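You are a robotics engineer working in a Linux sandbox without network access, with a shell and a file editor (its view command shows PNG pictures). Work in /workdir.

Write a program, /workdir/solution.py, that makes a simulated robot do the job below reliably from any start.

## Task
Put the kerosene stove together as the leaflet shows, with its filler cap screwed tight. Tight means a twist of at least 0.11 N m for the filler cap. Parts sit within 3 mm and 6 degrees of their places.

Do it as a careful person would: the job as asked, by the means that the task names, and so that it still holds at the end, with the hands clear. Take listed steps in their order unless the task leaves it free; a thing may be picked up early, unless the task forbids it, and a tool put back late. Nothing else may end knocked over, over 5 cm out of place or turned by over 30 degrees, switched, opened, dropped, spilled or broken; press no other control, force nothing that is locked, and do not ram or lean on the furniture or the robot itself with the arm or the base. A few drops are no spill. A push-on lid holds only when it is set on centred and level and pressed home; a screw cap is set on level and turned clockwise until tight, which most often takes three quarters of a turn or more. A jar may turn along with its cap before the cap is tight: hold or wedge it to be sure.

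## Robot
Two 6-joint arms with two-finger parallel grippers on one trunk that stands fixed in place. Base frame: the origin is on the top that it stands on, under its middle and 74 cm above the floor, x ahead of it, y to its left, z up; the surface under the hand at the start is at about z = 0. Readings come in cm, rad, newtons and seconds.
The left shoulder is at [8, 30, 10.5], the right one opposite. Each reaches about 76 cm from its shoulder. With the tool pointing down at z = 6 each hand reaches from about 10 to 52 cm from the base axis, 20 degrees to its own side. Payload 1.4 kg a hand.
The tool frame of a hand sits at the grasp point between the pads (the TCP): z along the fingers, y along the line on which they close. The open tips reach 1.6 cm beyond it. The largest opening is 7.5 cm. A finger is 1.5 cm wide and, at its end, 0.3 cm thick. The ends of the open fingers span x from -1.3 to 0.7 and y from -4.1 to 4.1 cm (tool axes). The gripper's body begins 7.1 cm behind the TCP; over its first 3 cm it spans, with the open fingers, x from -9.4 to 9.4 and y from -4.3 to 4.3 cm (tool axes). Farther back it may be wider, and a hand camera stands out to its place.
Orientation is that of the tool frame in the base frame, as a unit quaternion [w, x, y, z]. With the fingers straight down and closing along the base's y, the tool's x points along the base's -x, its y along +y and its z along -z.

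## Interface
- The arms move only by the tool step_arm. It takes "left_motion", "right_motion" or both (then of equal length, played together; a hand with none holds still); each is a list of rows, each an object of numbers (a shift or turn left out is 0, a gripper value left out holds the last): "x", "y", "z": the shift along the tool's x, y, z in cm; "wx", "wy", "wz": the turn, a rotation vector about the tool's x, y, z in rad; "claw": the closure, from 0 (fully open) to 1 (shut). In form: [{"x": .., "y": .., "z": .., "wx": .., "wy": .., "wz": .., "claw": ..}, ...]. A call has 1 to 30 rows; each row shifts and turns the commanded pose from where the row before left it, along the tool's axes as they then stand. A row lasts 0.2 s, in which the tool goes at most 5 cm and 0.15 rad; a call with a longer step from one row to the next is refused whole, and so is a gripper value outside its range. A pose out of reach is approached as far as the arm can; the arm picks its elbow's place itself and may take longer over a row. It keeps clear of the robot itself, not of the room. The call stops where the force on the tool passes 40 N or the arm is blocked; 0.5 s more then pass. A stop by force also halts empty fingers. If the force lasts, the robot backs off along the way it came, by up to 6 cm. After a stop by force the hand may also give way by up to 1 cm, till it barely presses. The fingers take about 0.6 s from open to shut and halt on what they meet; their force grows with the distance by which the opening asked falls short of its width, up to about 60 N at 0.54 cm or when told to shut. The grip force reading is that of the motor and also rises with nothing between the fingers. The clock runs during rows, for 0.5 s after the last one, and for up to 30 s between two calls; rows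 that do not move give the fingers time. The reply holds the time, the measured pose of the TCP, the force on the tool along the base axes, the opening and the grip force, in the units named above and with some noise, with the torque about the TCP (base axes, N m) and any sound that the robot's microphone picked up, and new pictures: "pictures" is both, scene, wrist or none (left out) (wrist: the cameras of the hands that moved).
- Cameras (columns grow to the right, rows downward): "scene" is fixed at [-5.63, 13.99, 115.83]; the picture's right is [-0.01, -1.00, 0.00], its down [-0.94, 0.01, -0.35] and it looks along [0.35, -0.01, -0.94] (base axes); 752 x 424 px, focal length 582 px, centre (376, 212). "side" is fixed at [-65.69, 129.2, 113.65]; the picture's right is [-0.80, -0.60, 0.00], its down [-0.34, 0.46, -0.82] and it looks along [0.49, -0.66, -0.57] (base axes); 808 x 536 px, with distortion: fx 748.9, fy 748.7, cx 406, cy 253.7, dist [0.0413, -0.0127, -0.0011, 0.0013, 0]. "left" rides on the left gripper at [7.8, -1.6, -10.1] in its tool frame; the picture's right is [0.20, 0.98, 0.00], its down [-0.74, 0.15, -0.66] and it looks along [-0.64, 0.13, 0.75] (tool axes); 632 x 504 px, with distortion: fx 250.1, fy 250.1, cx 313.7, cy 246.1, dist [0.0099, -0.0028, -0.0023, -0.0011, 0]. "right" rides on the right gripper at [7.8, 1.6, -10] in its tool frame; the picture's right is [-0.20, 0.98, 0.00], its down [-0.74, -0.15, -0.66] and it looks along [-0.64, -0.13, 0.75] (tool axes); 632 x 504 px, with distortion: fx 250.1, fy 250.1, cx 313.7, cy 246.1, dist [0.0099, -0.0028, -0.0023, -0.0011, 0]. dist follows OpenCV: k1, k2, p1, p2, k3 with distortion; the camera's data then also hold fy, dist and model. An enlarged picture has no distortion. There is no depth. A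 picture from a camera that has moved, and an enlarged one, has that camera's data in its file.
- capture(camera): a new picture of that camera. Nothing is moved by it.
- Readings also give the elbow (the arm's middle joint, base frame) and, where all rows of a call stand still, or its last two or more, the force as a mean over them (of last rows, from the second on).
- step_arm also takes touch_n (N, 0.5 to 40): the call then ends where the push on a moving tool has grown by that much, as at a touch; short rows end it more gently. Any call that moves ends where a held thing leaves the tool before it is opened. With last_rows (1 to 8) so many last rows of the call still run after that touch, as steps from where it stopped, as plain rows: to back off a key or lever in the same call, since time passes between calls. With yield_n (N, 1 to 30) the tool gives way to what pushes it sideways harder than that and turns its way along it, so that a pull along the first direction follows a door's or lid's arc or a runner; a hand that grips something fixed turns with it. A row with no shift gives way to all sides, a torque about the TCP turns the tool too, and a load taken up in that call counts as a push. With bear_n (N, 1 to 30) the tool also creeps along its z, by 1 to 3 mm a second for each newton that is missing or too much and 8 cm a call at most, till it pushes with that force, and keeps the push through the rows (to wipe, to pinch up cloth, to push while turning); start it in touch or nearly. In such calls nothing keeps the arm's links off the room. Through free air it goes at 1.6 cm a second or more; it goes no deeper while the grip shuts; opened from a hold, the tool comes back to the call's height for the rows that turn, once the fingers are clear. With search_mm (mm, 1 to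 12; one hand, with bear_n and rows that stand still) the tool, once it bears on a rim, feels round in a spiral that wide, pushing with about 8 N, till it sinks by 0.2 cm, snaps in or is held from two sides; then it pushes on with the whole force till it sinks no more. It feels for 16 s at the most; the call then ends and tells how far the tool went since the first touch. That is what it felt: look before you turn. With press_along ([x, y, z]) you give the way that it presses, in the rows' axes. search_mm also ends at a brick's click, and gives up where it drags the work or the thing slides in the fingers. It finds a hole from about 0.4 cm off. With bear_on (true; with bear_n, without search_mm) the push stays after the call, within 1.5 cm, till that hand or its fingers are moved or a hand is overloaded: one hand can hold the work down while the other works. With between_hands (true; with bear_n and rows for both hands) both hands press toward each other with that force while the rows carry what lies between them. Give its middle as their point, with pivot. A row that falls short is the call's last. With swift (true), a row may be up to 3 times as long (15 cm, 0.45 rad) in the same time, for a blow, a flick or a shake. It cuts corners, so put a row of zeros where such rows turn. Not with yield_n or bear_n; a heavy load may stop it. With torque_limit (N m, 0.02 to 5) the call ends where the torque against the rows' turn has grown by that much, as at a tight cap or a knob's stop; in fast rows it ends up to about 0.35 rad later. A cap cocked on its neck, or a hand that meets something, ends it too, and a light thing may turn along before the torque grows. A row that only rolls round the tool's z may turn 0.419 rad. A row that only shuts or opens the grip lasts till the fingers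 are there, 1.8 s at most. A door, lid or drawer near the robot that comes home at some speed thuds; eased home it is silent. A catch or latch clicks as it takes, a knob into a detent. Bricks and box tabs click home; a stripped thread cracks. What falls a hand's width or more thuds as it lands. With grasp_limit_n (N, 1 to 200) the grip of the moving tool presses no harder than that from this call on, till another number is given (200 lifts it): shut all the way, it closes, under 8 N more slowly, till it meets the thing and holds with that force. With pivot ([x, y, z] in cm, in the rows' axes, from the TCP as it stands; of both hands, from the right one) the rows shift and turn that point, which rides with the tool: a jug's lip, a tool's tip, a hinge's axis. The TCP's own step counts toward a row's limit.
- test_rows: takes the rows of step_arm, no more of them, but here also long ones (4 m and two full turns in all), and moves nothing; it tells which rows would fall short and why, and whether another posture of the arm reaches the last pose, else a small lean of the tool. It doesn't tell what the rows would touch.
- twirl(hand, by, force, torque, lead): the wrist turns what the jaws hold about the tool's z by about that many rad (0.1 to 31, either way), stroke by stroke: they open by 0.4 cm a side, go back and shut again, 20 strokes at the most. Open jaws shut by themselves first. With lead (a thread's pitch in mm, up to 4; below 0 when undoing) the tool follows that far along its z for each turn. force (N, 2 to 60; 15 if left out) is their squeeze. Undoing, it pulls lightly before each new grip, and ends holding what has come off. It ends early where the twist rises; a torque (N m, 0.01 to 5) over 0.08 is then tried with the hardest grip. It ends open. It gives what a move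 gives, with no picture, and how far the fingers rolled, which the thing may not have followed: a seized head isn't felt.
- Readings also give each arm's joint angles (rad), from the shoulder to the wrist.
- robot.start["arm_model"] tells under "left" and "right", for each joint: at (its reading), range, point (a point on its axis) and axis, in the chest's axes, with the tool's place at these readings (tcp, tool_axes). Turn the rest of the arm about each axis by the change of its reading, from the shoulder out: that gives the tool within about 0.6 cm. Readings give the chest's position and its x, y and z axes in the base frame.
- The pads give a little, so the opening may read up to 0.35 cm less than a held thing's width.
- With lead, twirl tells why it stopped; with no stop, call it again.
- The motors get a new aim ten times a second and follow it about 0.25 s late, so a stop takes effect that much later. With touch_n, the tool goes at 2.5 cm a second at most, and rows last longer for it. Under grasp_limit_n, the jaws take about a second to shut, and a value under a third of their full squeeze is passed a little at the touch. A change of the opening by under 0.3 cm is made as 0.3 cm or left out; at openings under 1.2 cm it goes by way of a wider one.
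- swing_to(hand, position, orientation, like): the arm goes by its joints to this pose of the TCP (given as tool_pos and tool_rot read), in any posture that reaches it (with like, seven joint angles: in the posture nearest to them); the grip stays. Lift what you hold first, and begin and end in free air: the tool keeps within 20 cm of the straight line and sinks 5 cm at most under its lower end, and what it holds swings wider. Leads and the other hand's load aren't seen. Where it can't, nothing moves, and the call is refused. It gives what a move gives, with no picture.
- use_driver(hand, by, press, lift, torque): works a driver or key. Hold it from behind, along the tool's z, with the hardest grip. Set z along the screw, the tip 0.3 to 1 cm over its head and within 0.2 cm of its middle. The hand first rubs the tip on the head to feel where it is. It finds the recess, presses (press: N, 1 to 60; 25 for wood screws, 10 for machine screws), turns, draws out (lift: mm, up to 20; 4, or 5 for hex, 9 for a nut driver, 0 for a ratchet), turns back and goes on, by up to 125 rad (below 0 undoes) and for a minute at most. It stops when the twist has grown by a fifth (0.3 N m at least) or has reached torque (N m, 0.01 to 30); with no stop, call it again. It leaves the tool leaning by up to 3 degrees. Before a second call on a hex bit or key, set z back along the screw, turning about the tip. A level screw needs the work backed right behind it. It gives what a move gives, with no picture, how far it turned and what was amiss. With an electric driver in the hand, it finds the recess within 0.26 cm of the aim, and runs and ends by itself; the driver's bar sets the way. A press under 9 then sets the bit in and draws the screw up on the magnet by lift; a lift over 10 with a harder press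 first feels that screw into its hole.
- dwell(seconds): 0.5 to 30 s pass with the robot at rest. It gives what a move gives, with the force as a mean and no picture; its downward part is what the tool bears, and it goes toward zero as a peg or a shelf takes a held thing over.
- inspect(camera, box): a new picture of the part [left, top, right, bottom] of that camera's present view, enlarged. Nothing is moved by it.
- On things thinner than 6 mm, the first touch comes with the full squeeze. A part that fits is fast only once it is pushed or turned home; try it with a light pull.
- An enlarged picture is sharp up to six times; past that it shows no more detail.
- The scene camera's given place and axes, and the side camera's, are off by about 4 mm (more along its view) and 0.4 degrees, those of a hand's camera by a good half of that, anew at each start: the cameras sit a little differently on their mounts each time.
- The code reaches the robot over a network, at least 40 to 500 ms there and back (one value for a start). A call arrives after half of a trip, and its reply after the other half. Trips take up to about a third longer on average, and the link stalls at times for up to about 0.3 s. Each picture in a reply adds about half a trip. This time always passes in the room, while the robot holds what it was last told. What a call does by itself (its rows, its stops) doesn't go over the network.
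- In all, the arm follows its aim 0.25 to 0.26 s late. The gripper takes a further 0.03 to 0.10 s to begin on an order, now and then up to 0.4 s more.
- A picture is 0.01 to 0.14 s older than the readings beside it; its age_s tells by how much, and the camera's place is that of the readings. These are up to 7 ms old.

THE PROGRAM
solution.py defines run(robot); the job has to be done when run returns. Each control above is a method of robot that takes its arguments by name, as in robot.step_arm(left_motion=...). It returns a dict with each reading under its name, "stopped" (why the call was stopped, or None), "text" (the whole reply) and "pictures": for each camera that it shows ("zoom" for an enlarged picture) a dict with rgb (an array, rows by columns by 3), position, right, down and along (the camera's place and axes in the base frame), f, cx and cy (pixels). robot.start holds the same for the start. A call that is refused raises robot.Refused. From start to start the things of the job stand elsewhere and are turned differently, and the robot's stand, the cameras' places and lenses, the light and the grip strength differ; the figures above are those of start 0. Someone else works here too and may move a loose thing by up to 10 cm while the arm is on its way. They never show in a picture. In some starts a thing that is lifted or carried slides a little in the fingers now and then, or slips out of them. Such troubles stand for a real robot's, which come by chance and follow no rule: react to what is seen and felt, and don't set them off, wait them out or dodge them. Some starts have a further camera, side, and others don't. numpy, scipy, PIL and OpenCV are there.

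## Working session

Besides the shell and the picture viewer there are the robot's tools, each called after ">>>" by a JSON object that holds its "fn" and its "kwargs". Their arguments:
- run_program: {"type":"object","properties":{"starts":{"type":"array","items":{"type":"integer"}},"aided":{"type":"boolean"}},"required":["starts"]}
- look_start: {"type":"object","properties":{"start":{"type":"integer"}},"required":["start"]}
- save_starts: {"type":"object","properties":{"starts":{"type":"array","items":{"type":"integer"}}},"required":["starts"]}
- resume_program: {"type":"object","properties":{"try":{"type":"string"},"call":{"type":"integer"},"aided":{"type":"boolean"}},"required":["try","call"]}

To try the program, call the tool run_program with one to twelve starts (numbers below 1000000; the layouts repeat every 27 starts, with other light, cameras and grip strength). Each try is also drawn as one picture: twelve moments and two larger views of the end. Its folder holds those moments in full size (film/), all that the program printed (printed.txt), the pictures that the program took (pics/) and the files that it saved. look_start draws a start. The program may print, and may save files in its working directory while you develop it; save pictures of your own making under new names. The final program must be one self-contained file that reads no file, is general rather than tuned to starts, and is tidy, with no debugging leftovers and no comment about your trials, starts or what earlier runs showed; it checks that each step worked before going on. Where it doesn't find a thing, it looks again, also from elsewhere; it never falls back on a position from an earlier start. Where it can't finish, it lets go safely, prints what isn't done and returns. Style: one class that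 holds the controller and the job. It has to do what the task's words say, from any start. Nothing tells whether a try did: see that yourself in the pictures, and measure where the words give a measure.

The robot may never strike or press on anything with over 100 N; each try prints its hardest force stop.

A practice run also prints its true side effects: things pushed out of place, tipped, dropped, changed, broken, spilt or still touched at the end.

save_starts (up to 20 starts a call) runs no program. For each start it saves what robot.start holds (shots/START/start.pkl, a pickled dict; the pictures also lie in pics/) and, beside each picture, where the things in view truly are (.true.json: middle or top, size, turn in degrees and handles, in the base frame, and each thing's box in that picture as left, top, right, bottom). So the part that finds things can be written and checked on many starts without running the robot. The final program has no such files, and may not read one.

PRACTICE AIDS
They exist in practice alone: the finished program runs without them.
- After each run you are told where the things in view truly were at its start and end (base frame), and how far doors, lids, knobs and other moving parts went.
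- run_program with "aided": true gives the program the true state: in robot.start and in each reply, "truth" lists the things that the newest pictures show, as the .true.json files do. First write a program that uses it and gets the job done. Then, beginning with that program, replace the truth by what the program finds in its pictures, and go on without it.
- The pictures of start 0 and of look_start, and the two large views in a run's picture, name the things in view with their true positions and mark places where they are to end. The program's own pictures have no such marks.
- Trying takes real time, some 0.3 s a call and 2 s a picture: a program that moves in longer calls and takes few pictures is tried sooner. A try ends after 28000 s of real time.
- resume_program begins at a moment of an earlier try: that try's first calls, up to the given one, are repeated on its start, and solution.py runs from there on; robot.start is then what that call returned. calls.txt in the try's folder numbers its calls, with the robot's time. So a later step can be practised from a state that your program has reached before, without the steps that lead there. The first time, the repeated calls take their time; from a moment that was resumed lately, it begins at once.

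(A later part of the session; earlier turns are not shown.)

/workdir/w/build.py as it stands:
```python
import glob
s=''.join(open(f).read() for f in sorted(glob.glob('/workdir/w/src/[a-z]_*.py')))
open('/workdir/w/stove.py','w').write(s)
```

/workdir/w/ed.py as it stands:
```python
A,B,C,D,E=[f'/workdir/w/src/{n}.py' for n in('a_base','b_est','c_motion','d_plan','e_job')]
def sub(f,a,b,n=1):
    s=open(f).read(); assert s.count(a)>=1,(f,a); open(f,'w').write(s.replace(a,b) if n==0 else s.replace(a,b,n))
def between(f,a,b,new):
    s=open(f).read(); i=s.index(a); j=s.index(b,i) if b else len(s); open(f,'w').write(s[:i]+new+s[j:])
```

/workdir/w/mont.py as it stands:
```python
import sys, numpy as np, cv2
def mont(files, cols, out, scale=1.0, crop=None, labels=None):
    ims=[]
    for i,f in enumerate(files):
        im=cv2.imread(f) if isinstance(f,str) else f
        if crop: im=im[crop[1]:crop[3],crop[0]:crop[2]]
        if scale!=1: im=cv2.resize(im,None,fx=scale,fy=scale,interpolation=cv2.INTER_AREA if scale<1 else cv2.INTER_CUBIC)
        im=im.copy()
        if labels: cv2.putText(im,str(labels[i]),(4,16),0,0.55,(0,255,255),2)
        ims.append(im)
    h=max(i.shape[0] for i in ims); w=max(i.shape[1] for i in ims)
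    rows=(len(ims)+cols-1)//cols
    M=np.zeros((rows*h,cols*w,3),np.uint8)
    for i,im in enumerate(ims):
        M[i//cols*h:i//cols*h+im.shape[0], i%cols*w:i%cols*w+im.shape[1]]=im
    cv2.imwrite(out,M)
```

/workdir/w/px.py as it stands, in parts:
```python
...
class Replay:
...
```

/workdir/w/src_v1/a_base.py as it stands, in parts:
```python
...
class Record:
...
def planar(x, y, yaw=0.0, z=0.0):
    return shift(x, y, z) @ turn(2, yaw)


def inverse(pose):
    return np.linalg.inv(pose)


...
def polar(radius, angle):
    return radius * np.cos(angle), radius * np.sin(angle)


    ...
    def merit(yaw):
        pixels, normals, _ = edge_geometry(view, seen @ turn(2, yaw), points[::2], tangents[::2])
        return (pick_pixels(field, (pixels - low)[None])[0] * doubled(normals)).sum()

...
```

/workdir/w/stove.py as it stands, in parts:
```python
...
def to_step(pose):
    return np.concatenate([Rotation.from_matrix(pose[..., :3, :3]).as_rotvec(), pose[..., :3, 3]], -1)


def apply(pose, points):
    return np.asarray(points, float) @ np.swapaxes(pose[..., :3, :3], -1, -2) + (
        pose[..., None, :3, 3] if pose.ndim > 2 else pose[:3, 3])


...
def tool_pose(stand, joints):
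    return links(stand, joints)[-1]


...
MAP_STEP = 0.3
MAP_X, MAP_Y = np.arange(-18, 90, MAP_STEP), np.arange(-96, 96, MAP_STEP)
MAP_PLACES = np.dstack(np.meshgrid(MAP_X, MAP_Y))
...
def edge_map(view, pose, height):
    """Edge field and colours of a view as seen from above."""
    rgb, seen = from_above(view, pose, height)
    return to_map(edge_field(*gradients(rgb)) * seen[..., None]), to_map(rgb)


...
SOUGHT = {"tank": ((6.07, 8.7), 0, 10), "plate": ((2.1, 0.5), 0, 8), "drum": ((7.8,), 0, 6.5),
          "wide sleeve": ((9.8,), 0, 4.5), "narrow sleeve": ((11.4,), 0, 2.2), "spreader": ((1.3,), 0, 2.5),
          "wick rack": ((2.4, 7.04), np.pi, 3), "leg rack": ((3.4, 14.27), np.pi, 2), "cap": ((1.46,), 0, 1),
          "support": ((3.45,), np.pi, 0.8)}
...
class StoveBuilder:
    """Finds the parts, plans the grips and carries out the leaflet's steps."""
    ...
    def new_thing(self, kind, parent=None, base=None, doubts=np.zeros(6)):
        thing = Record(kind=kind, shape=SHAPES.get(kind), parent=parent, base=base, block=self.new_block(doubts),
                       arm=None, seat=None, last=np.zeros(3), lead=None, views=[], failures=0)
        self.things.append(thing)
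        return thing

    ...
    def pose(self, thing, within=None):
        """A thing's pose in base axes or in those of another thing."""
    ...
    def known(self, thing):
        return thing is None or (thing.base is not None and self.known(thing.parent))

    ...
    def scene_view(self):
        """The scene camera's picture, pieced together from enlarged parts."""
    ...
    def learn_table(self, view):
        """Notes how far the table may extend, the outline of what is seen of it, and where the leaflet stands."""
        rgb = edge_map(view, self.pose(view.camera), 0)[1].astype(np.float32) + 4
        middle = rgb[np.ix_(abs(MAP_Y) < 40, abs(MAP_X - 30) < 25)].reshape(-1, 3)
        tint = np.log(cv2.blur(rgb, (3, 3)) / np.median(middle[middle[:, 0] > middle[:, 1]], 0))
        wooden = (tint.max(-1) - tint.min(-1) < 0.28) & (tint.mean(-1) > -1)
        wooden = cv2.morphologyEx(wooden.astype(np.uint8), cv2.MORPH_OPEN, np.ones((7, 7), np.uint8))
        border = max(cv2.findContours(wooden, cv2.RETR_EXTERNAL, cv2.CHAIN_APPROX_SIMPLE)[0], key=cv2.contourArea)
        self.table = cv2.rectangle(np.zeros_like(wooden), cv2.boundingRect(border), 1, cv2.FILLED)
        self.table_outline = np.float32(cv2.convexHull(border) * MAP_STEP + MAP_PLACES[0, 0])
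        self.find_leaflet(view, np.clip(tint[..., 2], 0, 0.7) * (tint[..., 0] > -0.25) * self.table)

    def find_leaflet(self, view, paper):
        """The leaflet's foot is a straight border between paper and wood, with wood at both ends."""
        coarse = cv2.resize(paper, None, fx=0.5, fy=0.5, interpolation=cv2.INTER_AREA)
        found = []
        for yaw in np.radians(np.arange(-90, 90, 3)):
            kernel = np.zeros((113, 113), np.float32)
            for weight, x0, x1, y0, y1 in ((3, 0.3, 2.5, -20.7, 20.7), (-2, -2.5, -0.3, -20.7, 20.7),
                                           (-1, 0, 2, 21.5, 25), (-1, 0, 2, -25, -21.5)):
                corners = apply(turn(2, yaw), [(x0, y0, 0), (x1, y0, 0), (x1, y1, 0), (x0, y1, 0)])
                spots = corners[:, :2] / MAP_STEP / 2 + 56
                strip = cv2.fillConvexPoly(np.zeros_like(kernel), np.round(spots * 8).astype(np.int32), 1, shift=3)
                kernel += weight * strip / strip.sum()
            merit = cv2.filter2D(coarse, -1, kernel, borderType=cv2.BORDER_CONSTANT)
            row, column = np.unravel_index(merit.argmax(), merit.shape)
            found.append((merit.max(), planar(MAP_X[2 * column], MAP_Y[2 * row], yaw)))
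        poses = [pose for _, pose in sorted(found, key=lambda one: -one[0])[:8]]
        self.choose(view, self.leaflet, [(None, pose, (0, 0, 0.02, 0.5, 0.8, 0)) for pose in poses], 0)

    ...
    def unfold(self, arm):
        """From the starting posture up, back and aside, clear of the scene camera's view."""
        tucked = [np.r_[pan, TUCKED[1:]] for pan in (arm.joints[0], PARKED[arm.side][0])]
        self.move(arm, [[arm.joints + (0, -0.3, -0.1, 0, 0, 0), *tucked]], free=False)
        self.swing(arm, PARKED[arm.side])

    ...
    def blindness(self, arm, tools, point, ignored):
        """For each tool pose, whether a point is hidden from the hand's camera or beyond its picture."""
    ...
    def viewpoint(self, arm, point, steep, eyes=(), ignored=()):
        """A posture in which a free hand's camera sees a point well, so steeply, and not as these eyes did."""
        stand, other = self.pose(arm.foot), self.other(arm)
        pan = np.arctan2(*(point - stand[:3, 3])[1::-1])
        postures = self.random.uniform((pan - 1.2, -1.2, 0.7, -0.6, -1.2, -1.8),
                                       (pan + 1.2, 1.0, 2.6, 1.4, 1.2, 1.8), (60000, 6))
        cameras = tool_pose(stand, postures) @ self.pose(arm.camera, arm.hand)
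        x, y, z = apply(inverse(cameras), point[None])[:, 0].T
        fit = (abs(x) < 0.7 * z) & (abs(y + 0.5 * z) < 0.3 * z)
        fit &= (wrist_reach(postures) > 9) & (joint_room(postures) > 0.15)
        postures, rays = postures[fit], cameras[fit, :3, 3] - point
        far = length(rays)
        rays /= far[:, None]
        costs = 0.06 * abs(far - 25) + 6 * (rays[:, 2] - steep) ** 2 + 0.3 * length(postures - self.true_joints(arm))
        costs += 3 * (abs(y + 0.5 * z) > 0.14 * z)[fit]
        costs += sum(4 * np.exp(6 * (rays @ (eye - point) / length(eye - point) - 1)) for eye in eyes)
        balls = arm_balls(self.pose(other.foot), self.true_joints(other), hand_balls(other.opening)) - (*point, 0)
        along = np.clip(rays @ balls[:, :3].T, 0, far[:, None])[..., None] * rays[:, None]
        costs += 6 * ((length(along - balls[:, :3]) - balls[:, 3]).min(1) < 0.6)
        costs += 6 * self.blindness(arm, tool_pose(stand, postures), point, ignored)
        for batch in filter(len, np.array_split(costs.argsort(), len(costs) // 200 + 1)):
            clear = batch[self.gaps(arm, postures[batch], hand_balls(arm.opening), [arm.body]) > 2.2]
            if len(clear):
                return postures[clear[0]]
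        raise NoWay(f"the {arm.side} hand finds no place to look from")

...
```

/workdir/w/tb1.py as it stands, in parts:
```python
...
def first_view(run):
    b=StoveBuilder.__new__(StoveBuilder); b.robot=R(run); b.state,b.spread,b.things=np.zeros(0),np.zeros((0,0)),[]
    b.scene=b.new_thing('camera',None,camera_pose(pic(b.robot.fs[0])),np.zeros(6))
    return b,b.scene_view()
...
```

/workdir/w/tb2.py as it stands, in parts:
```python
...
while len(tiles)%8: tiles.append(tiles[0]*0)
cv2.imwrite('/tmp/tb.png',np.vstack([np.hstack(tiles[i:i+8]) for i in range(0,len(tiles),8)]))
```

```bash
cd /workdir/w; sed -n 205,392p src/b_est.py; awk '/    def choose/,0' src/b_est.py | head -90; grep -n "^SOUGHT" -A8 src/*.py
```

```text
    def loosen(self, thing, doubts):
        self.spread[thing.block, thing.block] += self.doubt(thing, doubts)

    def joint_errors(self, arm, joints, play):
        """Matrix that gives, from the filter's state, what the true joints differ from their readings."""
        errors = np.zeros((6, len(self.state)))
        errors[:, arm.drift] = np.eye(6)
        errors[:, arm.errors] = np.c_[np.eye(6), np.diag(joints - MID_POSTURE), np.diag(play),
                                      np.eye(6)[:, 1:4] * gravity_load(joints)]
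        return errors

    def true_joints(self, arm):
        return arm.joints + self.joint_errors(arm, arm.joints, arm.play) @ self.state

    def frame(self, thing):
        """A thing's pose, and the small step in base axes that each unknown gives it."""
        if thing is None:
            return np.eye(4), np.zeros((6, len(self.state)))
        pose, slopes = self.frame(thing.parent)
        if thing.arm:
            arm, joints = thing.arm, self.true_joints(thing.arm)
            errors = self.joint_errors(arm, arm.joints, arm.play)
            return tool_pose(pose, joints), slopes + joint_screws(pose, joints) @ errors
        pose = pose @ thing.base @ to_pose(self.state[thing.block])
        slopes[:, thing.block] += adjoint(pose)
        return pose, slopes

    def pose(self, thing, within=None):
        """A thing's pose in base axes or in those of another thing."""
        if within is not None:
            return inverse(self.pose(within)) @ self.pose(thing)
        if thing is None:
            return np.eye(4)
        if thing.arm:
            return tool_pose(self.pose(thing.parent), self.true_joints(thing.arm))
        return self.pose(thing.parent) @ thing.base @ to_pose(self.state[thing.block])

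    def middle(self, thing):
        return apply(self.pose(thing), (0, 0, thing.shape.height / 2))

    def known(self, thing):
        return thing is None or (thing.base is not None and self.known(thing.parent))

    def solid_things(self):
        return [thing for thing in self.things if thing.shape and self.known(thing)]

    def family(self, thing):
        """The thing and all that stands in it."""
        return [thing] + [member for child in self.things if child.parent is thing for member in self.family(child)]

    def root(self, thing):
        """The thing that carries this one and itself stands on the table or is held."""
        return self.root(thing.parent) if thing.parent in self.loose else thing

    def lose(self, thing):
        """Forgets a thing's pose, but not the place near which it was."""
        if self.known(thing):
            thing.last = self.pose(thing)[:3, 3]
        thing.parent = thing.base = thing.seat = thing.lead = None
        thing.views = []

    def relative(self, view, thing):
        """A thing's pose in a view's camera axes, and how the unknowns move it in its own axes."""
        (camera, camera_slopes), (pose, slopes) = self.frame(view.camera), self.frame(thing)
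        return inverse(camera) @ pose, adjoint(inverse(pose)) @ (slopes - camera_slopes)

    def hidden(self, view, points, ignored=None):
        """Which of these points in base axes the known things hide in a view."""
        eye, shown = self.pose(view.camera)[:3, 3], np.ones(len(points), bool)
        for thing in self.solid_things():
            if shown.any() and thing is not ignored and not (thing.kind == "arm" and view.camera is not self.scene):
                local = inverse(self.pose(thing))
                shown[shown] = ~hidden_by(thing.shape, apply(local, points[shown]), apply(local, eye))
        return ~shown

    def edges_in_view(self, view, thing, whole=False):
        """Edge points of a thing or of its whole family that nothing hides, in the thing's axes.

        Also gives their share of the points that the thing does not hide itself.
        """
        camera, own = self.pose(view.camera), inverse(self.pose(thing))
        eye, points, tangents = camera[:3, 3], [], []
        for member in self.family(thing) if whole else [thing]:
            pose = self.pose(member)
            on_edge, along = outline(member.shape, apply(inverse(pose), eye))
            points.append(apply(pose, on_edge))
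            tangents.append(along @ pose[:3, :3].T)
        points, tangents = np.vstack(points), np.vstack(tangents)
        ahead = apply(inverse(camera), points)
        facing = ~hidden_by(thing.shape, apply(own, points), apply(own, eye))
        keep = facing & in_picture(view, project(view, ahead)) & (ahead[:, 2] > 2)
        keep[keep] = ~self.hidden(view, points[keep], thing)
        return apply(own, points[keep]), tangents[keep] @ own[:3, :3].T, keep.sum() / max(facing.sum(), 1)

    def match(self, view, thing, whole=False, extra=np.zeros(6)):
        """Fits a thing to a view without changing the estimate; extra is further doubt about its pose."""
        points, tangents, shown = self.edges_in_view(view, thing, whole)
        if len(points) < 12:
            return Record(share=0.0, surprise=0.0, shown=0.0)
        pose, slopes = self.relative(view, thing)
        spread = slopes @ self.spread @ slopes.T + MODEL_NOISE + self.doubt(thing, extra)
        fit = match_outline(view, pose, spread, points, tangents)
        fit.pose, fit.extra, fit.shown = pose @ to_pose(fit.step), extra, shown
        return fit

    def accept(self, view, thing, fit):
        """Takes a fit into the filter."""
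        self.loosen(thing, fit.extra)
        before = self.state.copy()
        for _ in range(3):
            pose, slopes = self.relative(view, thing)
            spread = slopes @ self.spread @ slopes.T + MODEL_NOISE
            step = to_step(inverse(pose) @ fit.pose) + slopes @ (self.state - before)
            self.state = before + self.spread @ slopes.T @ np.linalg.solve(spread, step)
        gain = self.spread @ slopes.T
        self.spread -= gain @ np.linalg.solve(np.eye(6) + fit.information @ spread, fit.information) @ gain.T
        self.spread = (self.spread + self.spread.T) / 2

    def see(self, view, thing, least=0.4, shown=0.0, whole=False, extras=JOGGED[:1]):
        """Whether the thing shows where it is expected, within one of the extra doubts; if so, the fit is taken in."""
        best = Record(merit=-1.0)
        for rank, extra in enumerate(extras):
            fit = self.match(view, thing, whole, extra)
            fit.merit = fit.share - 0.14 * rank - 0.006 * max(fit.surprise - 20, 0) if fit.shown > shown else 0.0
            fit.rank = rank
            best = max(best, fit, key=lambda one: one.merit)
            if best.merit > 0.66:
                break
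        if best.shown > shown: self.note("  see", thing.kind, best.merit > least, f"share {best.share:.2f} shown {best.shown:.2f} sur {best.surprise:.0f} rank {best.rank}", best.step * 10)
        if best.merit > least:
            self.accept(view, thing, best)
        return best.merit > least

    def note(self, *words):
        print(f"[{self.robot.n if hasattr(type(self.robot), '_put') else ''}]", *[np.round(w, 2) if isinstance(w, (np.ndarray, float)) else w for w in words], flush=True)

    def hand_view(self, arm, point=None, zoom=1.0):
        """A picture from a hand's camera, which may be enlarged around a point in base axes."""
        if zoom < 1.2:
            picture = self.robot.capture(camera=arm.side)["pictures"][arm.side]
        else:
            whole = make_view(self.robot.start["pictures"][arm.side], arm.camera)
            size = np.array(whole.rgb.shape[1::-1])
            middle, part = project(whole, apply(inverse(self.pose(arm.camera)), point)), size / min(zoom, 6)
            low = np.clip(middle - part / 2, 0, size - part).astype(int)
            box = [*low.tolist(), *(low + part).astype(int).tolist()]
            picture = self.robot.inspect(camera=arm.side, box=box)["pictures"]["zoom"]
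        view = make_view(picture, arm.camera)
        for one in self.arms:
            view.blocked |= finger_mask(view, self.pose(one.hand, arm.camera), one.opening)
        return view

    def see_fingers(self, view, arm):
        """The fingers' outline tells how the camera sits on the hand."""
        shape, view = finger_shape(arm.opening), Record(**{**vars(view), "blocked": np.zeros_like(view.blocked)})
        pose, slopes = self.relative(view, arm.hand)
        fit = match_outline(view, pose, slopes @ self.spread @ slopes.T + MODEL_NOISE, shape.points, shape.tangents)
        self.note("fingers", fit.share, fit.surprise, fit.step * 10)
        if fit.share > 0.6:
            fit.pose, fit.extra, fit.information = pose @ to_pose(fit.step), np.zeros(6), 0.2 * fit.information
            self.accept(view, arm.hand, fit)

    def unsure(self, view, thing):
        """How far off a thing may be, as seen from a camera."""
        slopes = self.relative(view, thing)[1][3:]
        return np.sqrt(np.trace(slopes @ self.spread @ slopes.T))

    def near(self, view, reach):
        """The things that stand on the table within reach of a camera, the largest first."""
        eye = self.pose(view.camera)[:3, 3]
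        things = [thing for thing in filter(self.known, self.loose) if thing.parent is None and not self.is_lying(thing)
                  and length(self.pose(thing)[:3, 3] - eye) < reach + thing.shape.radius]
        return sorted(things, key=lambda one: -one.shape.radius)

    def see_around(self, view, unsure=0.15):
        """Improves the estimates of the things near the camera that are not known well; gives those seen."""
        return [thing for thing in self.near(view, 42) if self.unsure(view, thing) > unsure
                and self.see(view, thing, 0.55, shown=0.2 if thing is self.tank else 0.5, whole=True)]

    def has_gone(self, view, thing):
        """Whether a view that should show a thing well does not show it."""
        fit = self.match(view, thing, True, JOGGED[1])
        self.note("  check", thing.kind, fit.share, fit.shown, fit.surprise)
        return fit.shown > 0.3 and fit.share < 0.3

    # ------------------------------------------------------------ finding things

    def choose(self, view, thing, places, least):
        """Takes the one of these places (parent, pose, doubts) at which a thing fits the view best, if well enough."""
        best = Record(merit=-1.0)
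        for place in places:
            self.put(thing, *place)
            fit = self.match(view, thing, whole=True)
            fit.place, fit.merit = place, fit.share * min(1, fit.shown * (1.3 if place[2] is FALLEN else 2.5))
            if fit.merit and thing.kind == "support":
                core = np.array([(0, 0, thing.shape.height / 2, 0.3)])
                fit.merit *= self.clearance(moved_balls(self.pose(thing) @ to_pose(fit.step), core), [thing]) > 0
            if thing.last.any() and fit.merit > 0.45: self.note("   cand", (self.pose(thing) @ shift(z=thing.shape.height / 2))[:3, 3], self.pose(thing)[:3, 2], float(fit.merit))
            best = max(best, fit, key=lambda one: one.merit)
            if place[2] is ON_TABLE and (best.merit > 0.75 or (best.merit > 0.6 and best.merit > 2 * fit.merit)):
                break
        self.note("  choose", thing.kind, best.merit)
        if best.merit <= least:
            thing.parent = thing.base = None
            return False
        self.put(thing, *best.place)
        self.accept(view, thing, best)
        return True

    def find(self, view, thing):
        """Seeks a thing in a view: in a seat that it was over, fallen over or standing on the table."""
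        if thing.kind in RODS:
            return self.find_rod(view, thing)
        twins = [apply(self.pose(twin, view.camera), twin.shape.hull)
                 for twin in self.solid_things() if twin.kind == thing.kind]
        view = Record(**{**vars(view), "blocked": view.blocked | silhouette(view, twins)})
        seats = [seat for seat in self.free_seats(thing) if thing is not self.cap
                 and length((self.pose(seat.parent) @ seat.pose)[:2, 3] - thing.last[:2]) < 2]
        places = [(seat.parent, seat.pose, ASKEW[1]) for seat in seats
                  if view.camera is not self.scene or thing.shape.radius > 2.5]
        if thing.kind in LYING and thing.last.any():
            places += [(None, pose, FALLEN) for pose in self.lying(view, thing)]
        places += [(None, pose, ON_TABLE) for pose in self.standing(view, thing)]
        found = self.choose(view, thing, places, 0.33 if thing.shape.radius > 5 else 0.5)
        thing.seat = next((seat for seat in seats if thing.base is seat.pose and self.sits(thing, seat.pose)), None)
        return found

    def is_lying(self, thing):
        return thing.kind in LYING and thing.parent is None and self.pose(thing)[2, 2] < 0.5

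    def sits(self, thing, place, tolerance=1.0):
        """Whether a thing is upright and at a place given in its parent's axes."""
        astray = to_step(inverse(place) @ self.pose(thing, thing.parent))
        return length(astray[:2]) < 0.09 * tolerance and length(astray[3:]) < 0.4 * tolerance

    def free_seats(self, thing):
        """The empty seats of the leaflet's step that a thing belongs to."""
        return [seat for parts, seats in self.steps for seat in seats
                if thing in parts and self.known(seat.parent) and all(part.seat is not seat for part in parts)]

    def free_holes(self, thing):
        """The empty holes of the rack that a thing belongs in."""
        racks = (self.wicks, self.wick_rack, WICK_RACK_HOLES), (self.legs, self.leg_rack, LEG_RACK_HOLES)
        return [make_seat(rack, shift(*hole), rack.shape.height, RACK_FLOOR)
                for parts, rack, holes in racks for hole in holes if thing in parts and self.known(rack)
                and all(length(self.pose(part, rack)[:2, 3] - hole) > 1 for part in self.family(rack)[1:])]
src/b_est.py:3:SOUGHT = {"tank": ((6.07, 8.7), 0, 10), "plate": ((2.1, 0.5), 0, 8), "drum": ((7.8,), 0, 6.5),
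src/b_est.py-4-          "wide sleeve": ((9.8,), 0, 4.5), "narrow sleeve": ((11.4,), 0, 2.2), "spreader": ((1.3,), 0, 2.5),
src/b_est.py-5-          "wick rack": ((2.4, 7.04), np.pi, 3), "leg rack": ((3.4, 14.27), np.pi, 2), "cap": ((1.46,), 0, 1),
src/b_est.py-6-          "support": ((3.45,), np.pi, 0.8)}
src/b_est.py-7-# How the things that can fall over come to lie, with their middle over the origin.
src/b_est.py-8-LYING = {kind: shift(z=height) @ turn(0, np.pi / 2) @ shift(z=-SHAPES[kind].height / 2)
src/b_est.py-9-         for kind, height in {"wick tube": 0.6, "leg": 0.7, "narrow sleeve": 2.82, "support": 0.56}.items()}
src/b_est.py-10-# Marks along the rods, by which a fallen one is known: height, radius and hue (0 for steel or wick, 1 for brass).
src/b_est.py-11-RODS = {"leg": np.array([(z, 0.7, 0) for z in (0.25, *np.linspace(0.7, 13.1, 12))]
```

```bash
cd /workdir/w; cat > tb4.py <<'E'
from dbg import *
import io,contextlib
run=sys.argv[1]
b=StoveBuilder(Replay(run))
for a in b.arms: b.unfold(a)
v=b.scene_view(); b.scene_view=lambda: v
paper=[]; fl=b.find_leaflet
b.find_leaflet=lambda view,p: (paper.append(p),fl(view,p))
b.learn_table(v)
print('leaflet',to_step(b.pose(b.leaflet)),'cam',b.pose(b.scene)[:3,3])
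m=edge_map(v,b.pose(v.camera),0)[1]
rgb=m.astype(np.float32)+4
middle = rgb[np.ix_(abs(MAP_Y) < 40, abs(MAP_X - 30) < 25)].reshape(-1, 3)
tint = np.log(cv2.blur(rgb, (3, 3)) / np.median(middle[middle[:, 0] > middle[:, 1]], 0))
wooden = (tint.max(-1) - tint.min(-1) < 0.28) & (tint.mean(-1) > -1)
wooden = cv2.morphologyEx(wooden.astype(np.uint8), cv2.MORPH_OPEN, np.ones((7, 7), np.uint8))
im=np.ascontiguousarray(m[...,::-1]).astype(np.uint8)
cv2.polylines(im,[np.int32((b.table_outline-MAP_PLACES[0,0])/MAP_STEP)],True,(255,0,0),2)
for t in (b.leaflet,b.wall):
    for p in t.shape.pieces:
        cv2.polylines(im,[cv2.convexHull(np.int32((apply(b.pose(t),p)[:,:2]-MAP_PLACES[0,0])/MAP_STEP))],True,(0,0,255),2)
g=lambda x: np.dstack([np.uint8(np.clip(x,0,1)*255)]*3)
f=lambda x: x.transpose(1,0,2)[::-1,::-1]
cv2.imwrite('/tmp/tb.png',np.vstack([np.hstack([f(im),f(g(wooden))]),np.hstack([f(g(paper[0]/0.7)),cv2.resize(v.rgb[...,::-1],(640,360),interpolation=cv2.INTER_AREA)])]))
E
python3 tb4.py 030_start119; grep -n '"leaflet"\|"wall"\|"trunk"' src/*.py
```

```text
[]   choose leaflet 0.32
leaflet [ 0.     0.    -1.437 74.931 48.841  0.   ] cam [ -5.963  31.887 115.989]
src/a_base.py:373:    "leaflet": make_shape(lines=frame_lines(14.8, 20.7, 0, LEAFLET_BOARD),
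src/a_base.py:375:    "wall": make_shape(boxes=[block(5, 150, 0, 150, shift(23))]),
src/a_base.py:376:    "trunk": make_shape(
src/b_est.py:133:        self.trunk = self.new_thing("trunk", None, np.eye(4), np.zeros(6))
src/b_est.py:137:            ("leaflet", "tank", "plate", "drum", "wide sleeve", "narrow sleeve", "spreader", "cap"))
src/b_est.py:144:        self.wall = self.new_thing("wall", self.leaflet, np.eye(4))
```

View /tmp/tb.png

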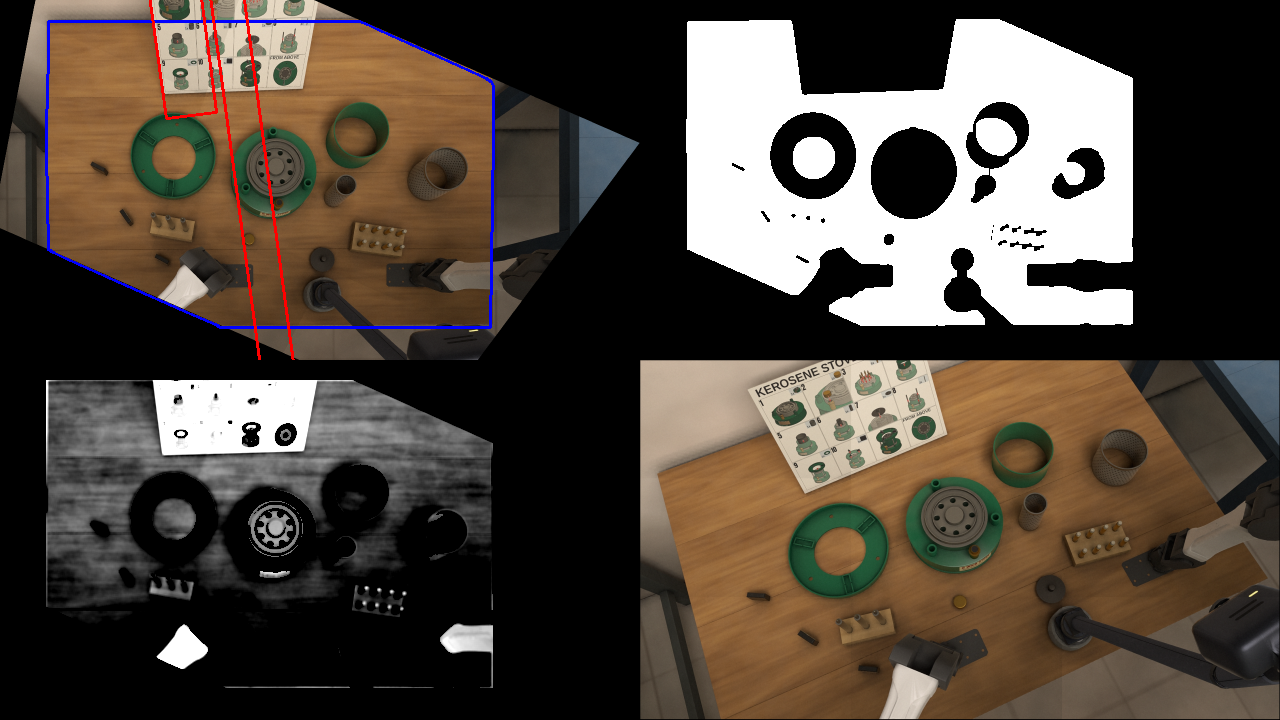

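```bash
cd /workdir/w; cat > tb5.py <<'E'
import sys,glob,os,io,contextlib,numpy as np,cv2
from tb1 import *
np.set_printoptions(suppress=True,precision=2,linewidth=200)
cv2.setNumThreads(1)
def one(run):
    b,view=first_view(run); b.spread[:6,:6]=np.diag(np.array((0.007, 0.007, 0.007, 0.4, 0.4, 0.9))**2)
    b.leaflet=b.new_thing('leaflet'); b.wall=b.new_thing('wall',b.leaflet,np.eye(4)); b.trunk=b.new_thing("trunk", None, np.eye(4), np.zeros(6))
    notes=[]; b.note=lambda *a: notes.append(a); ch=b.choose; c=[]
    def choose(view,thing,places,least): c.extend(np.degrees(to_step(p[1])[2]) for p in places); return ch(view,thing,places,least)
    b.choose=choose; b.learn_table(view); P=b.pose(b.leaflet)
    back=apply(inverse(P),np.insert(b.table_outline[:,0],2,0,1))[:,0].max()
    return f"{int(run.split('start')[1])%27:2d} {run:13s} {P[0,3]:.1f} {P[1,3]:.1f} {np.degrees(to_step(P)[2]):.1f} fit {notes[-1][2]:.2f} back {back:.1f} span {np.ptp(c):.0f}"
if __name__=='__main__':
    from multiprocessing import Pool
    runs=[r for r in sorted(os.listdir('/workdir/runs')) if r[:3] in('024','025','026','029','020','019','030') or r[:3]>'030']
    runs=[r for r in runs if len(glob.glob(f'/workdir/runs/{r}/pics/*scene.png'))>1]
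    with Pool(4) as p: out=p.map(one,runs)
    open(sys.argv[1],'w').write('\n'.join(sorted(out))+'\n')
E
python3 tb5.py /tmp/old.txt
python3 - <<'E'
from ed import *
sub(B,"np.clip(tint[..., 2], 0, 0.7) * (tint[..., 0] > -0.25) * self.table)","np.clip(tint[..., 2] - tint[..., 0], 0, 0.5) * (tint[..., 0] > -0.25) * self.table)")
sub(B,'''"""The leaflet's foot is a straight border between paper and wood, with wood at both ends."""''',
 '''"""The leaflet stands at the table's back; its foot is a straight border between paper and wood."""''')
sub(B,'''            row, column = np.unravel_index(merit.argmax(), merit.shape)
            found.append((merit.max(), planar(MAP_X[2 * column]''','''            merit -= (self.table_outline @ polar(1, yaw)).max() - MAP_PLACES[::2, ::2] @ polar(1, yaw) > 35
            row, column = np.unravel_index(merit.argmax(), merit.shape)
            found.append((merit.max(), planar(MAP_X[2 * column]''')
E
grep -n "^def polar" -A3 src/a_base.py; python3 build.py; python3 tb5.py /tmp/new.txt; paste -d'|' /tmp/old.txt <(cut -c17- /tmp/new.txt)
```

```text
89:def polar(radius, angle):
90-    return radius * np.cos(angle), radius * np.sin(angle)
91-
92-
 0 020_start0    59.1 11.8 0.5 fit 0.99 back 25.2 span 165| 59.1 11.8 0.5 fit 0.99 back 25.2 span 27
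 0 024_start54   58.3 11.1 0.9 fit 0.99 back 24.4 span 162| 58.3 11.1 0.9 fit 0.99 back 24.4 span 27
 0 025_start81   58.8 11.2 1.0 fit 1.00 back 24.6 span 168| 58.8 11.2 1.0 fit 1.00 back 24.6 span 27
 0 029_start108  59.2 10.6 0.9 fit 0.99 back 24.9 span 162| 59.6 10.6 1.2 fit 1.00 back 25.0 span 27
 1 024_start55   57.3 27.4 2.7 fit 1.00 back 28.4 span 165| 56.9 27.2 2.3 fit 0.99 back 28.5 span 27
 1 026_start82   57.2 27.4 2.5 fit 1.00 back 27.7 span 72| 57.2 27.4 2.5 fit 1.00 back 27.7 span 24
 1 029_start109  56.5 26.9 2.4 fit 1.00 back 27.5 span 78| 56.5 26.9 2.4 fit 1.00 back 27.5 span 24
 2 020_start2    60.8 -25.5 0.5 fit 0.97 back 22.4 span 78| 60.8 -25.5 0.5 fit 0.97 back 22.4 span 24
 2 024_start56   60.4 -27.2 0.7 fit 0.98 back 22.4 span 162| 60.1 -27.1 0.4 fit 0.97 back 22.3 span 27
 2 026_start83   61.7 -25.7 -0.0 fit 1.00 back 22.5 span 162| 61.4 -26.0 0.6 fit 0.99 back 23.4 span 24
 2 029_start110  61.1 -25.7 0.5 fit 1.00 back 22.1 span 75| 61.1 -25.7 0.5 fit 1.00 back 22.1 span 27
 3 019_start3    56.9 13.7 -3.8 fit 1.00 back 24.4 span 84| 56.9 13.7 -3.8 fit 1.00 back 24.4 span 27
 3 024_start57   57.3 13.3 -4.3 fit 1.00 back 29.3 span 78| 57.3 13.5 -3.9 fit 1.00 back 29.0 span 27
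 3 029_start111  57.3 13.1 -4.3 fit 0.99 back 23.9 span 162| 57.3 13.0 -4.0 fit 0.99 back 24.1 span 30
 4 019_start4    58.8 13.3 -4.0 fit 1.00 back 26.2 span 87| 58.8 13.3 -4.0 fit 1.00 back 26.2 span 24
 4 024_start58   59.3 14.2 -3.6 fit 1.00 back 26.4 span 84| 59.3 14.4 -3.6 fit 1.00 back 26.3 span 24
 4 030_start112  58.0 14.1 -3.9 fit 1.00 back 27.7 span 165| 57.6 14.2 -4.2 fit 0.99 back 28.5 span 33
 5 020_start5    57.4 -22.6 -1.0 fit 0.97 back 26.3 span 126| 57.4 -22.6 -1.0 fit 0.97 back 26.3 span 30
 5 024_start59   58.6 -22.2 -1.1 fit 0.99 back 26.7 span 90| 58.6 -22.2 -1.1 fit 0.99 back 26.7 span 24
 5 030_start113  57.6 -21.3 -0.6 fit 0.97 back 25.2 span 165| 57.6 -21.3 -0.6 fit 0.97 back 25.2 span 30
 6 024_start60   57.6 -2.4 -2.3 fit 1.00 back 29.4 span 165| 57.6 -2.4 -2.3 fit 1.00 back 29.4 span 39
 6 030_start114  56.8 -2.4 -2.2 fit 0.95 back 28.7 span 162| 56.8 -2.4 -2.2 fit 0.95 back 28.7 span 33
 7 020_start7    56.4 -27.2 2.2 fit 0.99 back 28.2 span 75| 56.4 -27.3 2.5 fit 0.99 back 28.5 span 24
 7 024_start61   57.2 -28.3 2.1 fit 0.98 back 26.5 span 72| 57.2 -28.3 2.1 fit 0.98 back 26.5 span 30
 7 025_start88   56.3 -28.1 2.5 fit 1.00 back 28.8 span 162| 56.0 -28.0 2.2 fit 1.00 back 28.8 span 24
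 7 030_start115  55.6 -27.2 1.6 fit 0.96 back 25.8 span 84| 55.6 -27.4 1.6 fit 0.96 back 25.8 span 33
 8 024_start62   53.0 31.0 2.8 fit 1.00 back 25.4 span 45| 53.0 31.0 2.8 fit 1.00 back 25.4 span 27
 8 025_start89   52.4 31.0 2.6 fit 1.00 back 26.9 span 162| 52.4 31.0 2.6 fit 1.00 back 26.9 span 30
 8 030_start116  52.4 31.5 3.0 fit 0.99 back 25.1 span 90| 52.4 31.5 3.0 fit 0.99 back 25.1 span 27
 9 019_start9    55.1 38.6 -0.0 fit 0.97 back 23.2 span 165| 55.1 38.6 -0.0 fit 0.97 back 23.2 span 33
 9 024_start63   54.4 37.9 -0.6 fit 0.98 back 23.4 span 165| 53.9 38.1 -0.3 fit 0.96 back 23.5 span 36
 9 030_start117  54.5 37.2 0.1 fit 0.99 back 22.0 span 162| 54.2 37.3 0.1 fit 0.99 back 22.3 span 33
10 020_start10   60.6 -24.0 1.8 fit 0.99 back 21.1 span 75| 60.3 -23.9 1.4 fit 0.98 back 21.7 span 30
10 024_start64   60.9 -23.3 0.9 fit 0.98 back 23.7 span 159| 60.9 -23.3 0.9 fit 0.98 back 23.7 span 24
10 025_start91   60.2 -24.1 1.2 fit 0.93 back 23.5 span 159| 60.2 -24.1 1.2 fit 0.93 back 23.5 span 24
10 030_start118  61.1 -24.1 1.7 fit 0.94 back 24.1 span 159| 61.1 -24.1 1.7 fit 0.94 back 24.1 span 21
11 019_start11   60.3 25.6 1.7 fit 1.00 back 23.2 span 162| 60.3 25.6 1.7 fit 1.00 back 23.2 span 36
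11 024_start65   61.1 25.4 1.6 fit 1.00 back 23.5 span 165| 61.1 25.4 1.6 fit 1.00 back 23.5 span 33
11 030_start119  74.9 48.8 -82.3 fit 0.32 back 98.4 span 171| 61.6 25.7 1.5 fit 0.99 back 23.5 span 27
12 025_start66   59.3 24.8 1.6 fit 0.99 back 24.1 span 162| 59.3 24.8 1.6 fit 0.99 back 24.1 span 24
12 030_start120  60.1 25.1 1.3 fit 1.00 back 24.8 span 165| 60.1 25.1 1.3 fit 1.00 back 24.8 span 36
13 020_start13   58.6 -10.7 3.7 fit 1.00 back 28.5 span 165| 58.6 -10.7 3.7 fit 1.00 back 28.5 span 27
13 025_start67   57.8 -10.9 2.5 fit 1.00 back 27.9 span 162| 57.5 -11.0 2.5 fit 1.00 back 28.2 span 24
14 020_start14   57.9 11.8 -2.1 fit 0.98 back 27.3 span 162| 57.9 11.8 -2.1 fit 0.98 back 27.3 span 27
14 025_start68   57.7 9.7 -2.2 fit 0.96 back 26.2 span 165| 57.7 9.7 -2.2 fit 0.96 back 26.2 span 27
14 026_start95   57.1 10.1 -2.0 fit 0.95 back 25.8 span 78| 56.7 10.3 -2.0 fit 0.95 back 26.2 span 30
15 025_start69   56.3 -2.2 0.2 fit 1.00 back 27.1 span 78| 55.9 -2.3 0.1 fit 1.00 back 27.4 span 30
15 026_start96   55.7 -2.1 0.5 fit 0.99 back 27.6 span 165| 55.7 -2.1 0.5 fit 0.99 back 27.6 span 27
16 020_start16   61.2 30.0 -0.9 fit 0.96 back 22.7 span 93| 61.2 30.3 -0.8 fit 0.97 back 22.7 span 27
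16 025_start70   61.2 30.6 -0.9 fit 0.99 back 22.4 span 75| 61.2 30.8 -0.8 fit 1.00 back 22.3 span 27
16 026_start97   61.7 31.0 -0.3 fit 0.98 back 21.8 span 162| 61.7 31.0 -0.3 fit 0.98 back 21.8 span 33
17 020_start17   58.8 14.5 4.9 fit 1.00 back 28.8 span 165| 58.8 14.0 4.8 fit 1.00 back 28.7 span 27
17 025_start71   58.4 13.9 3.6 fit 1.00 back 27.7 span 165| 58.4 13.9 3.6 fit 1.00 back 27.7 span 27
18 019_start18   58.7 -23.3 0.6 fit 0.98 back 23.8 span 165| 58.7 -23.3 0.6 fit 0.98 back 23.8 span 24
18 025_start72   59.6 -22.7 1.3 fit 0.96 back 25.7 span 162| 59.6 -23.0 1.5 fit 0.98 back 25.9 span 24
19 026_start73   60.4 -4.3 -44.3 fit 1.00 back 22.7 span 111| 60.4 -4.3 -44.3 fit 1.00 back 22.7 span 36
19 029_start100  60.8 -3.2 -44.1 fit 1.00 back 22.3 span 174| 60.8 -3.2 -44.1 fit 1.00 back 22.3 span 99
19 030_start100  60.8 -3.2 -44.1 fit 1.00 back 22.3 span 174| 60.8 -3.2 -44.1 fit 1.00 back 22.3 span 96
19 030_start127  61.5 -3.6 -44.8 fit 0.99 back 22.4 span 138| 61.5 -3.6 -44.8 fit 0.99 back 22.4 span 36
20 020_start20   60.2 14.1 -2.6 fit 0.99 back 25.4 span 78| 60.2 14.1 -2.6 fit 0.99 back 25.4 span 24
20 026_start74   59.5 13.8 -2.8 fit 0.99 back 21.6 span 165| 59.5 13.8 -2.8 fit 0.99 back 21.6 span 33
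20 029_start101  59.7 13.8 -3.2 fit 1.00 back 24.7 span 81| 59.3 13.8 -3.3 fit 1.00 back 25.1 span 36
21 020_start21   49.2 26.6 -7.0 fit 0.99 back 29.9 span 93| 49.2 26.6 -7.0 fit 0.99 back 29.9 span 24
21 026_start75   49.0 26.3 -7.3 fit 1.00 back 32.6 span 84| 49.0 26.3 -7.3 fit 1.00 back 32.6 span 21
21 029_start102  48.2 26.1 -6.7 fit 0.99 back 28.7 span 90| 48.2 26.1 -6.7 fit 0.99 back 28.7 span 39
22 019_start22   57.7 -25.6 4.0 fit 0.99 back 30.6 span 162| 57.7 -25.6 4.0 fit 0.99 back 30.6 span 21
22 026_start76   57.8 -25.6 4.5 fit 0.99 back 31.6 span 162| 57.8 -25.6 4.5 fit 0.99 back 31.6 span 24
22 029_start103  58.2 -26.4 4.3 fit 0.99 back 31.0 span 165| 57.9 -26.1 4.1 fit 0.98 back 31.0 span 24
23 020_start23   57.5 -8.6 -46.8 fit 0.92 back 23.2 span 177| 57.3 -7.8 -46.7 fit 0.95 back 23.9 span 51
23 026_start77   57.3 -7.6 -46.1 fit 0.96 back 22.6 span 141| 57.6 -7.5 -46.7 fit 0.97 back 23.1 span 30
23 029_start104  56.4 -7.4 -46.5 fit 0.98 back 22.9 span 90| 56.8 -7.2 -46.4 fit 0.98 back 22.7 span 54
23 030_start131  56.4 -7.4 -47.1 fit 0.95 back 23.5 span 138| 56.4 -7.4 -47.1 fit 0.95 back 23.5 span 21
24 019_start24   57.4 -17.3 4.8 fit 1.00 back 32.5 span 165| 57.4 -17.3 4.8 fit 1.00 back 32.5 span 24
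24 026_start78   57.4 -17.1 4.8 fit 0.99 back 32.9 span 165| 57.4 -17.1 4.8 fit 0.99 back 32.9 span 33
24 029_start105  56.9 -17.8 5.3 fit 0.98 back 32.7 span 165| 56.9 -17.4 5.1 fit 0.97 back 32.3 span 21
25 019_start25   59.4 5.0 -0.6 fit 0.98 back 25.5 span 165| 59.4 5.0 -0.6 fit 0.98 back 25.5 span 30
25 026_start79   58.2 4.8 -1.7 fit 1.00 back 26.5 span 162| 58.3 4.8 -1.4 fit 1.00 back 26.1 span 27
25 029_start106  58.6 4.9 -0.8 fit 0.96 back 24.3 span 162| 58.3 4.7 -0.6 fit 0.97 back 24.6 span 27
26 025_start80   58.5 21.1 -5.8 fit 1.00 back 31.4 span 90| 58.5 21.1 -5.8 fit 1.00 back 31.4 span 21
26 029_start107  58.3 20.8 -5.2 fit 1.00 back 28.6 span 90| 58.3 20.8 -5.2 fit 1.00 back 28.6 span 27
```

```bash
cd /workdir/w; python3 - <<'E'
from ed import *
sub(B,"@ polar(1, yaw) > 35","@ polar(1, yaw) > 50")
sub(D,'''        """A posture in which a free hand's camera sees a point well, so steeply, and not as these eyes did."""
''','''        """A posture in which a free hand's camera sees a point well, so steeply, and not as these eyes did.

        The hand keeps above the height of the things whose place is not known.
        """
''')
sub(D,'''        costs += 6 * self.blindness(arm, tool_pose(stand, postures), point, ignored)
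''','''        tools = tool_pose(stand, postures)
        tops = [max(SOUGHT[thing.kind][0]) for thing in self.things if thing.kind in SOUGHT and thing.base is None]
        costs += 2 * np.maximum(max(tops, default=0) + 4 - tools[:, 2, 3], 0)
        costs += 6 * self.blindness(arm, tools, point, ignored)
''')
E
python3 build.py; L=../runs/030_start112/log.txt; grep "find\|choose" $L | head -30 | cut -c1-120 | grep -i supp; awk -F'[][]' '$2>=378 && $2<=462' $L | grep -v "miss\|check\|dip\|down" | cut -c1-150 | head -90
```

```text
[14]   choose support 0.79
[14]   find support [ 0.    0.    0.34 18.79 61.51  0.  ]
[14]   choose support 0.73
[14]   find support [ 0.    0.    1.48 25.54 53.1   0.  ]
[14]   choose support 0.56
[14]   find support [-0.    0.    2.36  1.05 32.23  0.  ]
[579]   choose support 0.48
[579]   find support False
[581]   choose support 0.22
[583]   choose support 0.28
[378]   see tank True share 0.68 shown 0.08 sur 2 rank 0 [-0.01 -0.02 -0.01  1.39 -0.8  -0.11]
[378]   see drum True share 0.77 shown 0.26 sur 1 rank 0 [-0.01 -0.   -0.01 -0.   -0.2   0.26]
[378]   see wide sleeve True share 0.94 shown 0.33 sur 1 rank 0 [-0.01 -0.02 -0.   -0.06 -0.02  0.2 ]
[378]   see narrow sleeve True share 1.00 shown 0.10 sur 1 rank 0 [ 0.01 -0.   -0.01  0.27 -0.3  -0.24]
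[378]   see spreader True share 0.70 shown 0.86 sur 1 rank 0 [-0.01  0.   -0.   -0.12  0.16  0.1 ]
[378]   see leg True share 0.90 shown 0.80 sur 1 rank 0 [ 0.08  0.01  0.   -0.25 -0.16 -0.34]
[378]   see leg True share 0.56 shown 0.43 sur 0 rank 0 [-0.   -0.    0.   -0.03  0.02 -0.07]
[378]   see leg True share 0.90 shown 0.80 sur 0 rank 0 [ 0.02  0.01  0.   -0.05 -0.1  -0.26]
[378] seated [ 0.09  0.01  0.   -0.26 -0.19 -0.54] felt 0.19 True
[378] ===== leg left 3.58 tilt 0.35 w 1.4 t 655.4 
[380]   see plate True share 0.67 shown 0.82 sur 5 rank 0 [-0.03 -0.04  0.02  1.84 -1.85  0.02]
[380]   see leg rack True share 0.67 shown 0.89 sur 1 rank 0 [-0.01  0.   -0.    0.3   0.16 -0.23]
[380]   see leg True share 0.89 shown 0.82 sur 0 rank 0 [-0.02  0.01  0.    0.03 -0.08 -0.1 ]
[383] width 1.28 56.4 astray [-0.01  0.03  0.07 -1.01  0.23 -0.13]
[384] lifted 4.5 5.89 0.66
[385] TROUBLE the leg slid through the fingers
[399]   rod leg [16.23 32.96 11.15] [-0.02 -0.01  1.  ] [0.16]
[399]   find leg False
[401]   see leg rack False share 0.53 shown 1.00 sur 8 rank 0 [ 0.05  0.01 -0.02 -0.21  2.64 -0.26]
[401]   see support True share 0.79 shown 1.00 sur 4 rank 0 [-0.01 -0.04  0.09  1.    0.87  1.26]
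[401] SEEK leg [16.62 33.58  2.06] [-5.23 11.65 17.03]
[401]   rod leg [16.5  33.2  11.17] [-0.  0.  1.] [0.14 0.66]
[403]   see plate True share 0.69 shown 0.72 sur 1 rank 0 [ 0.01  0.    0.   -0.03 -0.38  0.04]
[403] SEEK leg [16.5  33.2  11.17] [-10.39   2.29  10.75]
[403]   rod leg [16.42 33.41 11.31] [ 0. -0.  1.] [-0.04  0.57  0.26]
[403] ===== leg right 4.87 tilt 1.55 w 1.4 t 689.8 
[407]   see leg False share 0.26 shown 0.38 sur 6 rank 0 [ 0.32  0.31 -0.05  5.94 -3.67  2.75]
[407] TROUBLE the leg is not where it was
[422]   see leg True share 0.86 shown 1.00 sur 1 rank 0 [ 0.23 -0.17  0.16  0.16 -1.81 -0.19]
[422] ===== leg right 5.84 tilt 1.05 w 1.4 t 726.8 
[425]   see plate True share 0.64 shown 0.72 sur 4 rank 0 [ 0.08  0.04  0.   -1.93  1.18 -4.21]
[425]   see leg False share 0.25 shown 0.56 sur 7 rank 0 [ 0.01 -0.01 -0.01  0.67  0.52 -2.98]
[425] TROUBLE the leg is not where it was
[439]   see leg True share 0.85 shown 1.00 sur 0 rank 0 [ 0.   -0.   -0.01  0.07  0.02 -0.18]
[439] ===== leg right 6.25 tilt 1.55 w 1.4 t 756.3 
[442]   see leg False share 0.25 shown 0.37 sur 3 rank 0 [-0.03  0.   -0.04  2.14  0.09 -2.26]
[442] TROUBLE the leg is not where it was
[459]   see leg rack True share 0.68 shown 0.96 sur 2 rank 0 [ 0.03  0.01  0.   -0.31 -0.02  0.54]
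[459] SEEK leg [16.44 33.25  1.35] [12.96  4.96 16.27]
[459]   rod leg [16.56 33.22 11.08] [ 0.   -0.02  1.  ] [0.17]
[461]   see plate True share 0.72 shown 0.78 sur 2 rank 0 [-0.   -0.01  0.01  0.63 -0.15 -1.05]
[461] SEEK leg [16.44 33.25  1.35] [ -1.49 -14.05  12.55]
[461]   rod leg [16.57 33.43 10.82] [-0. -0.  1.] [0.06 0.58]
```

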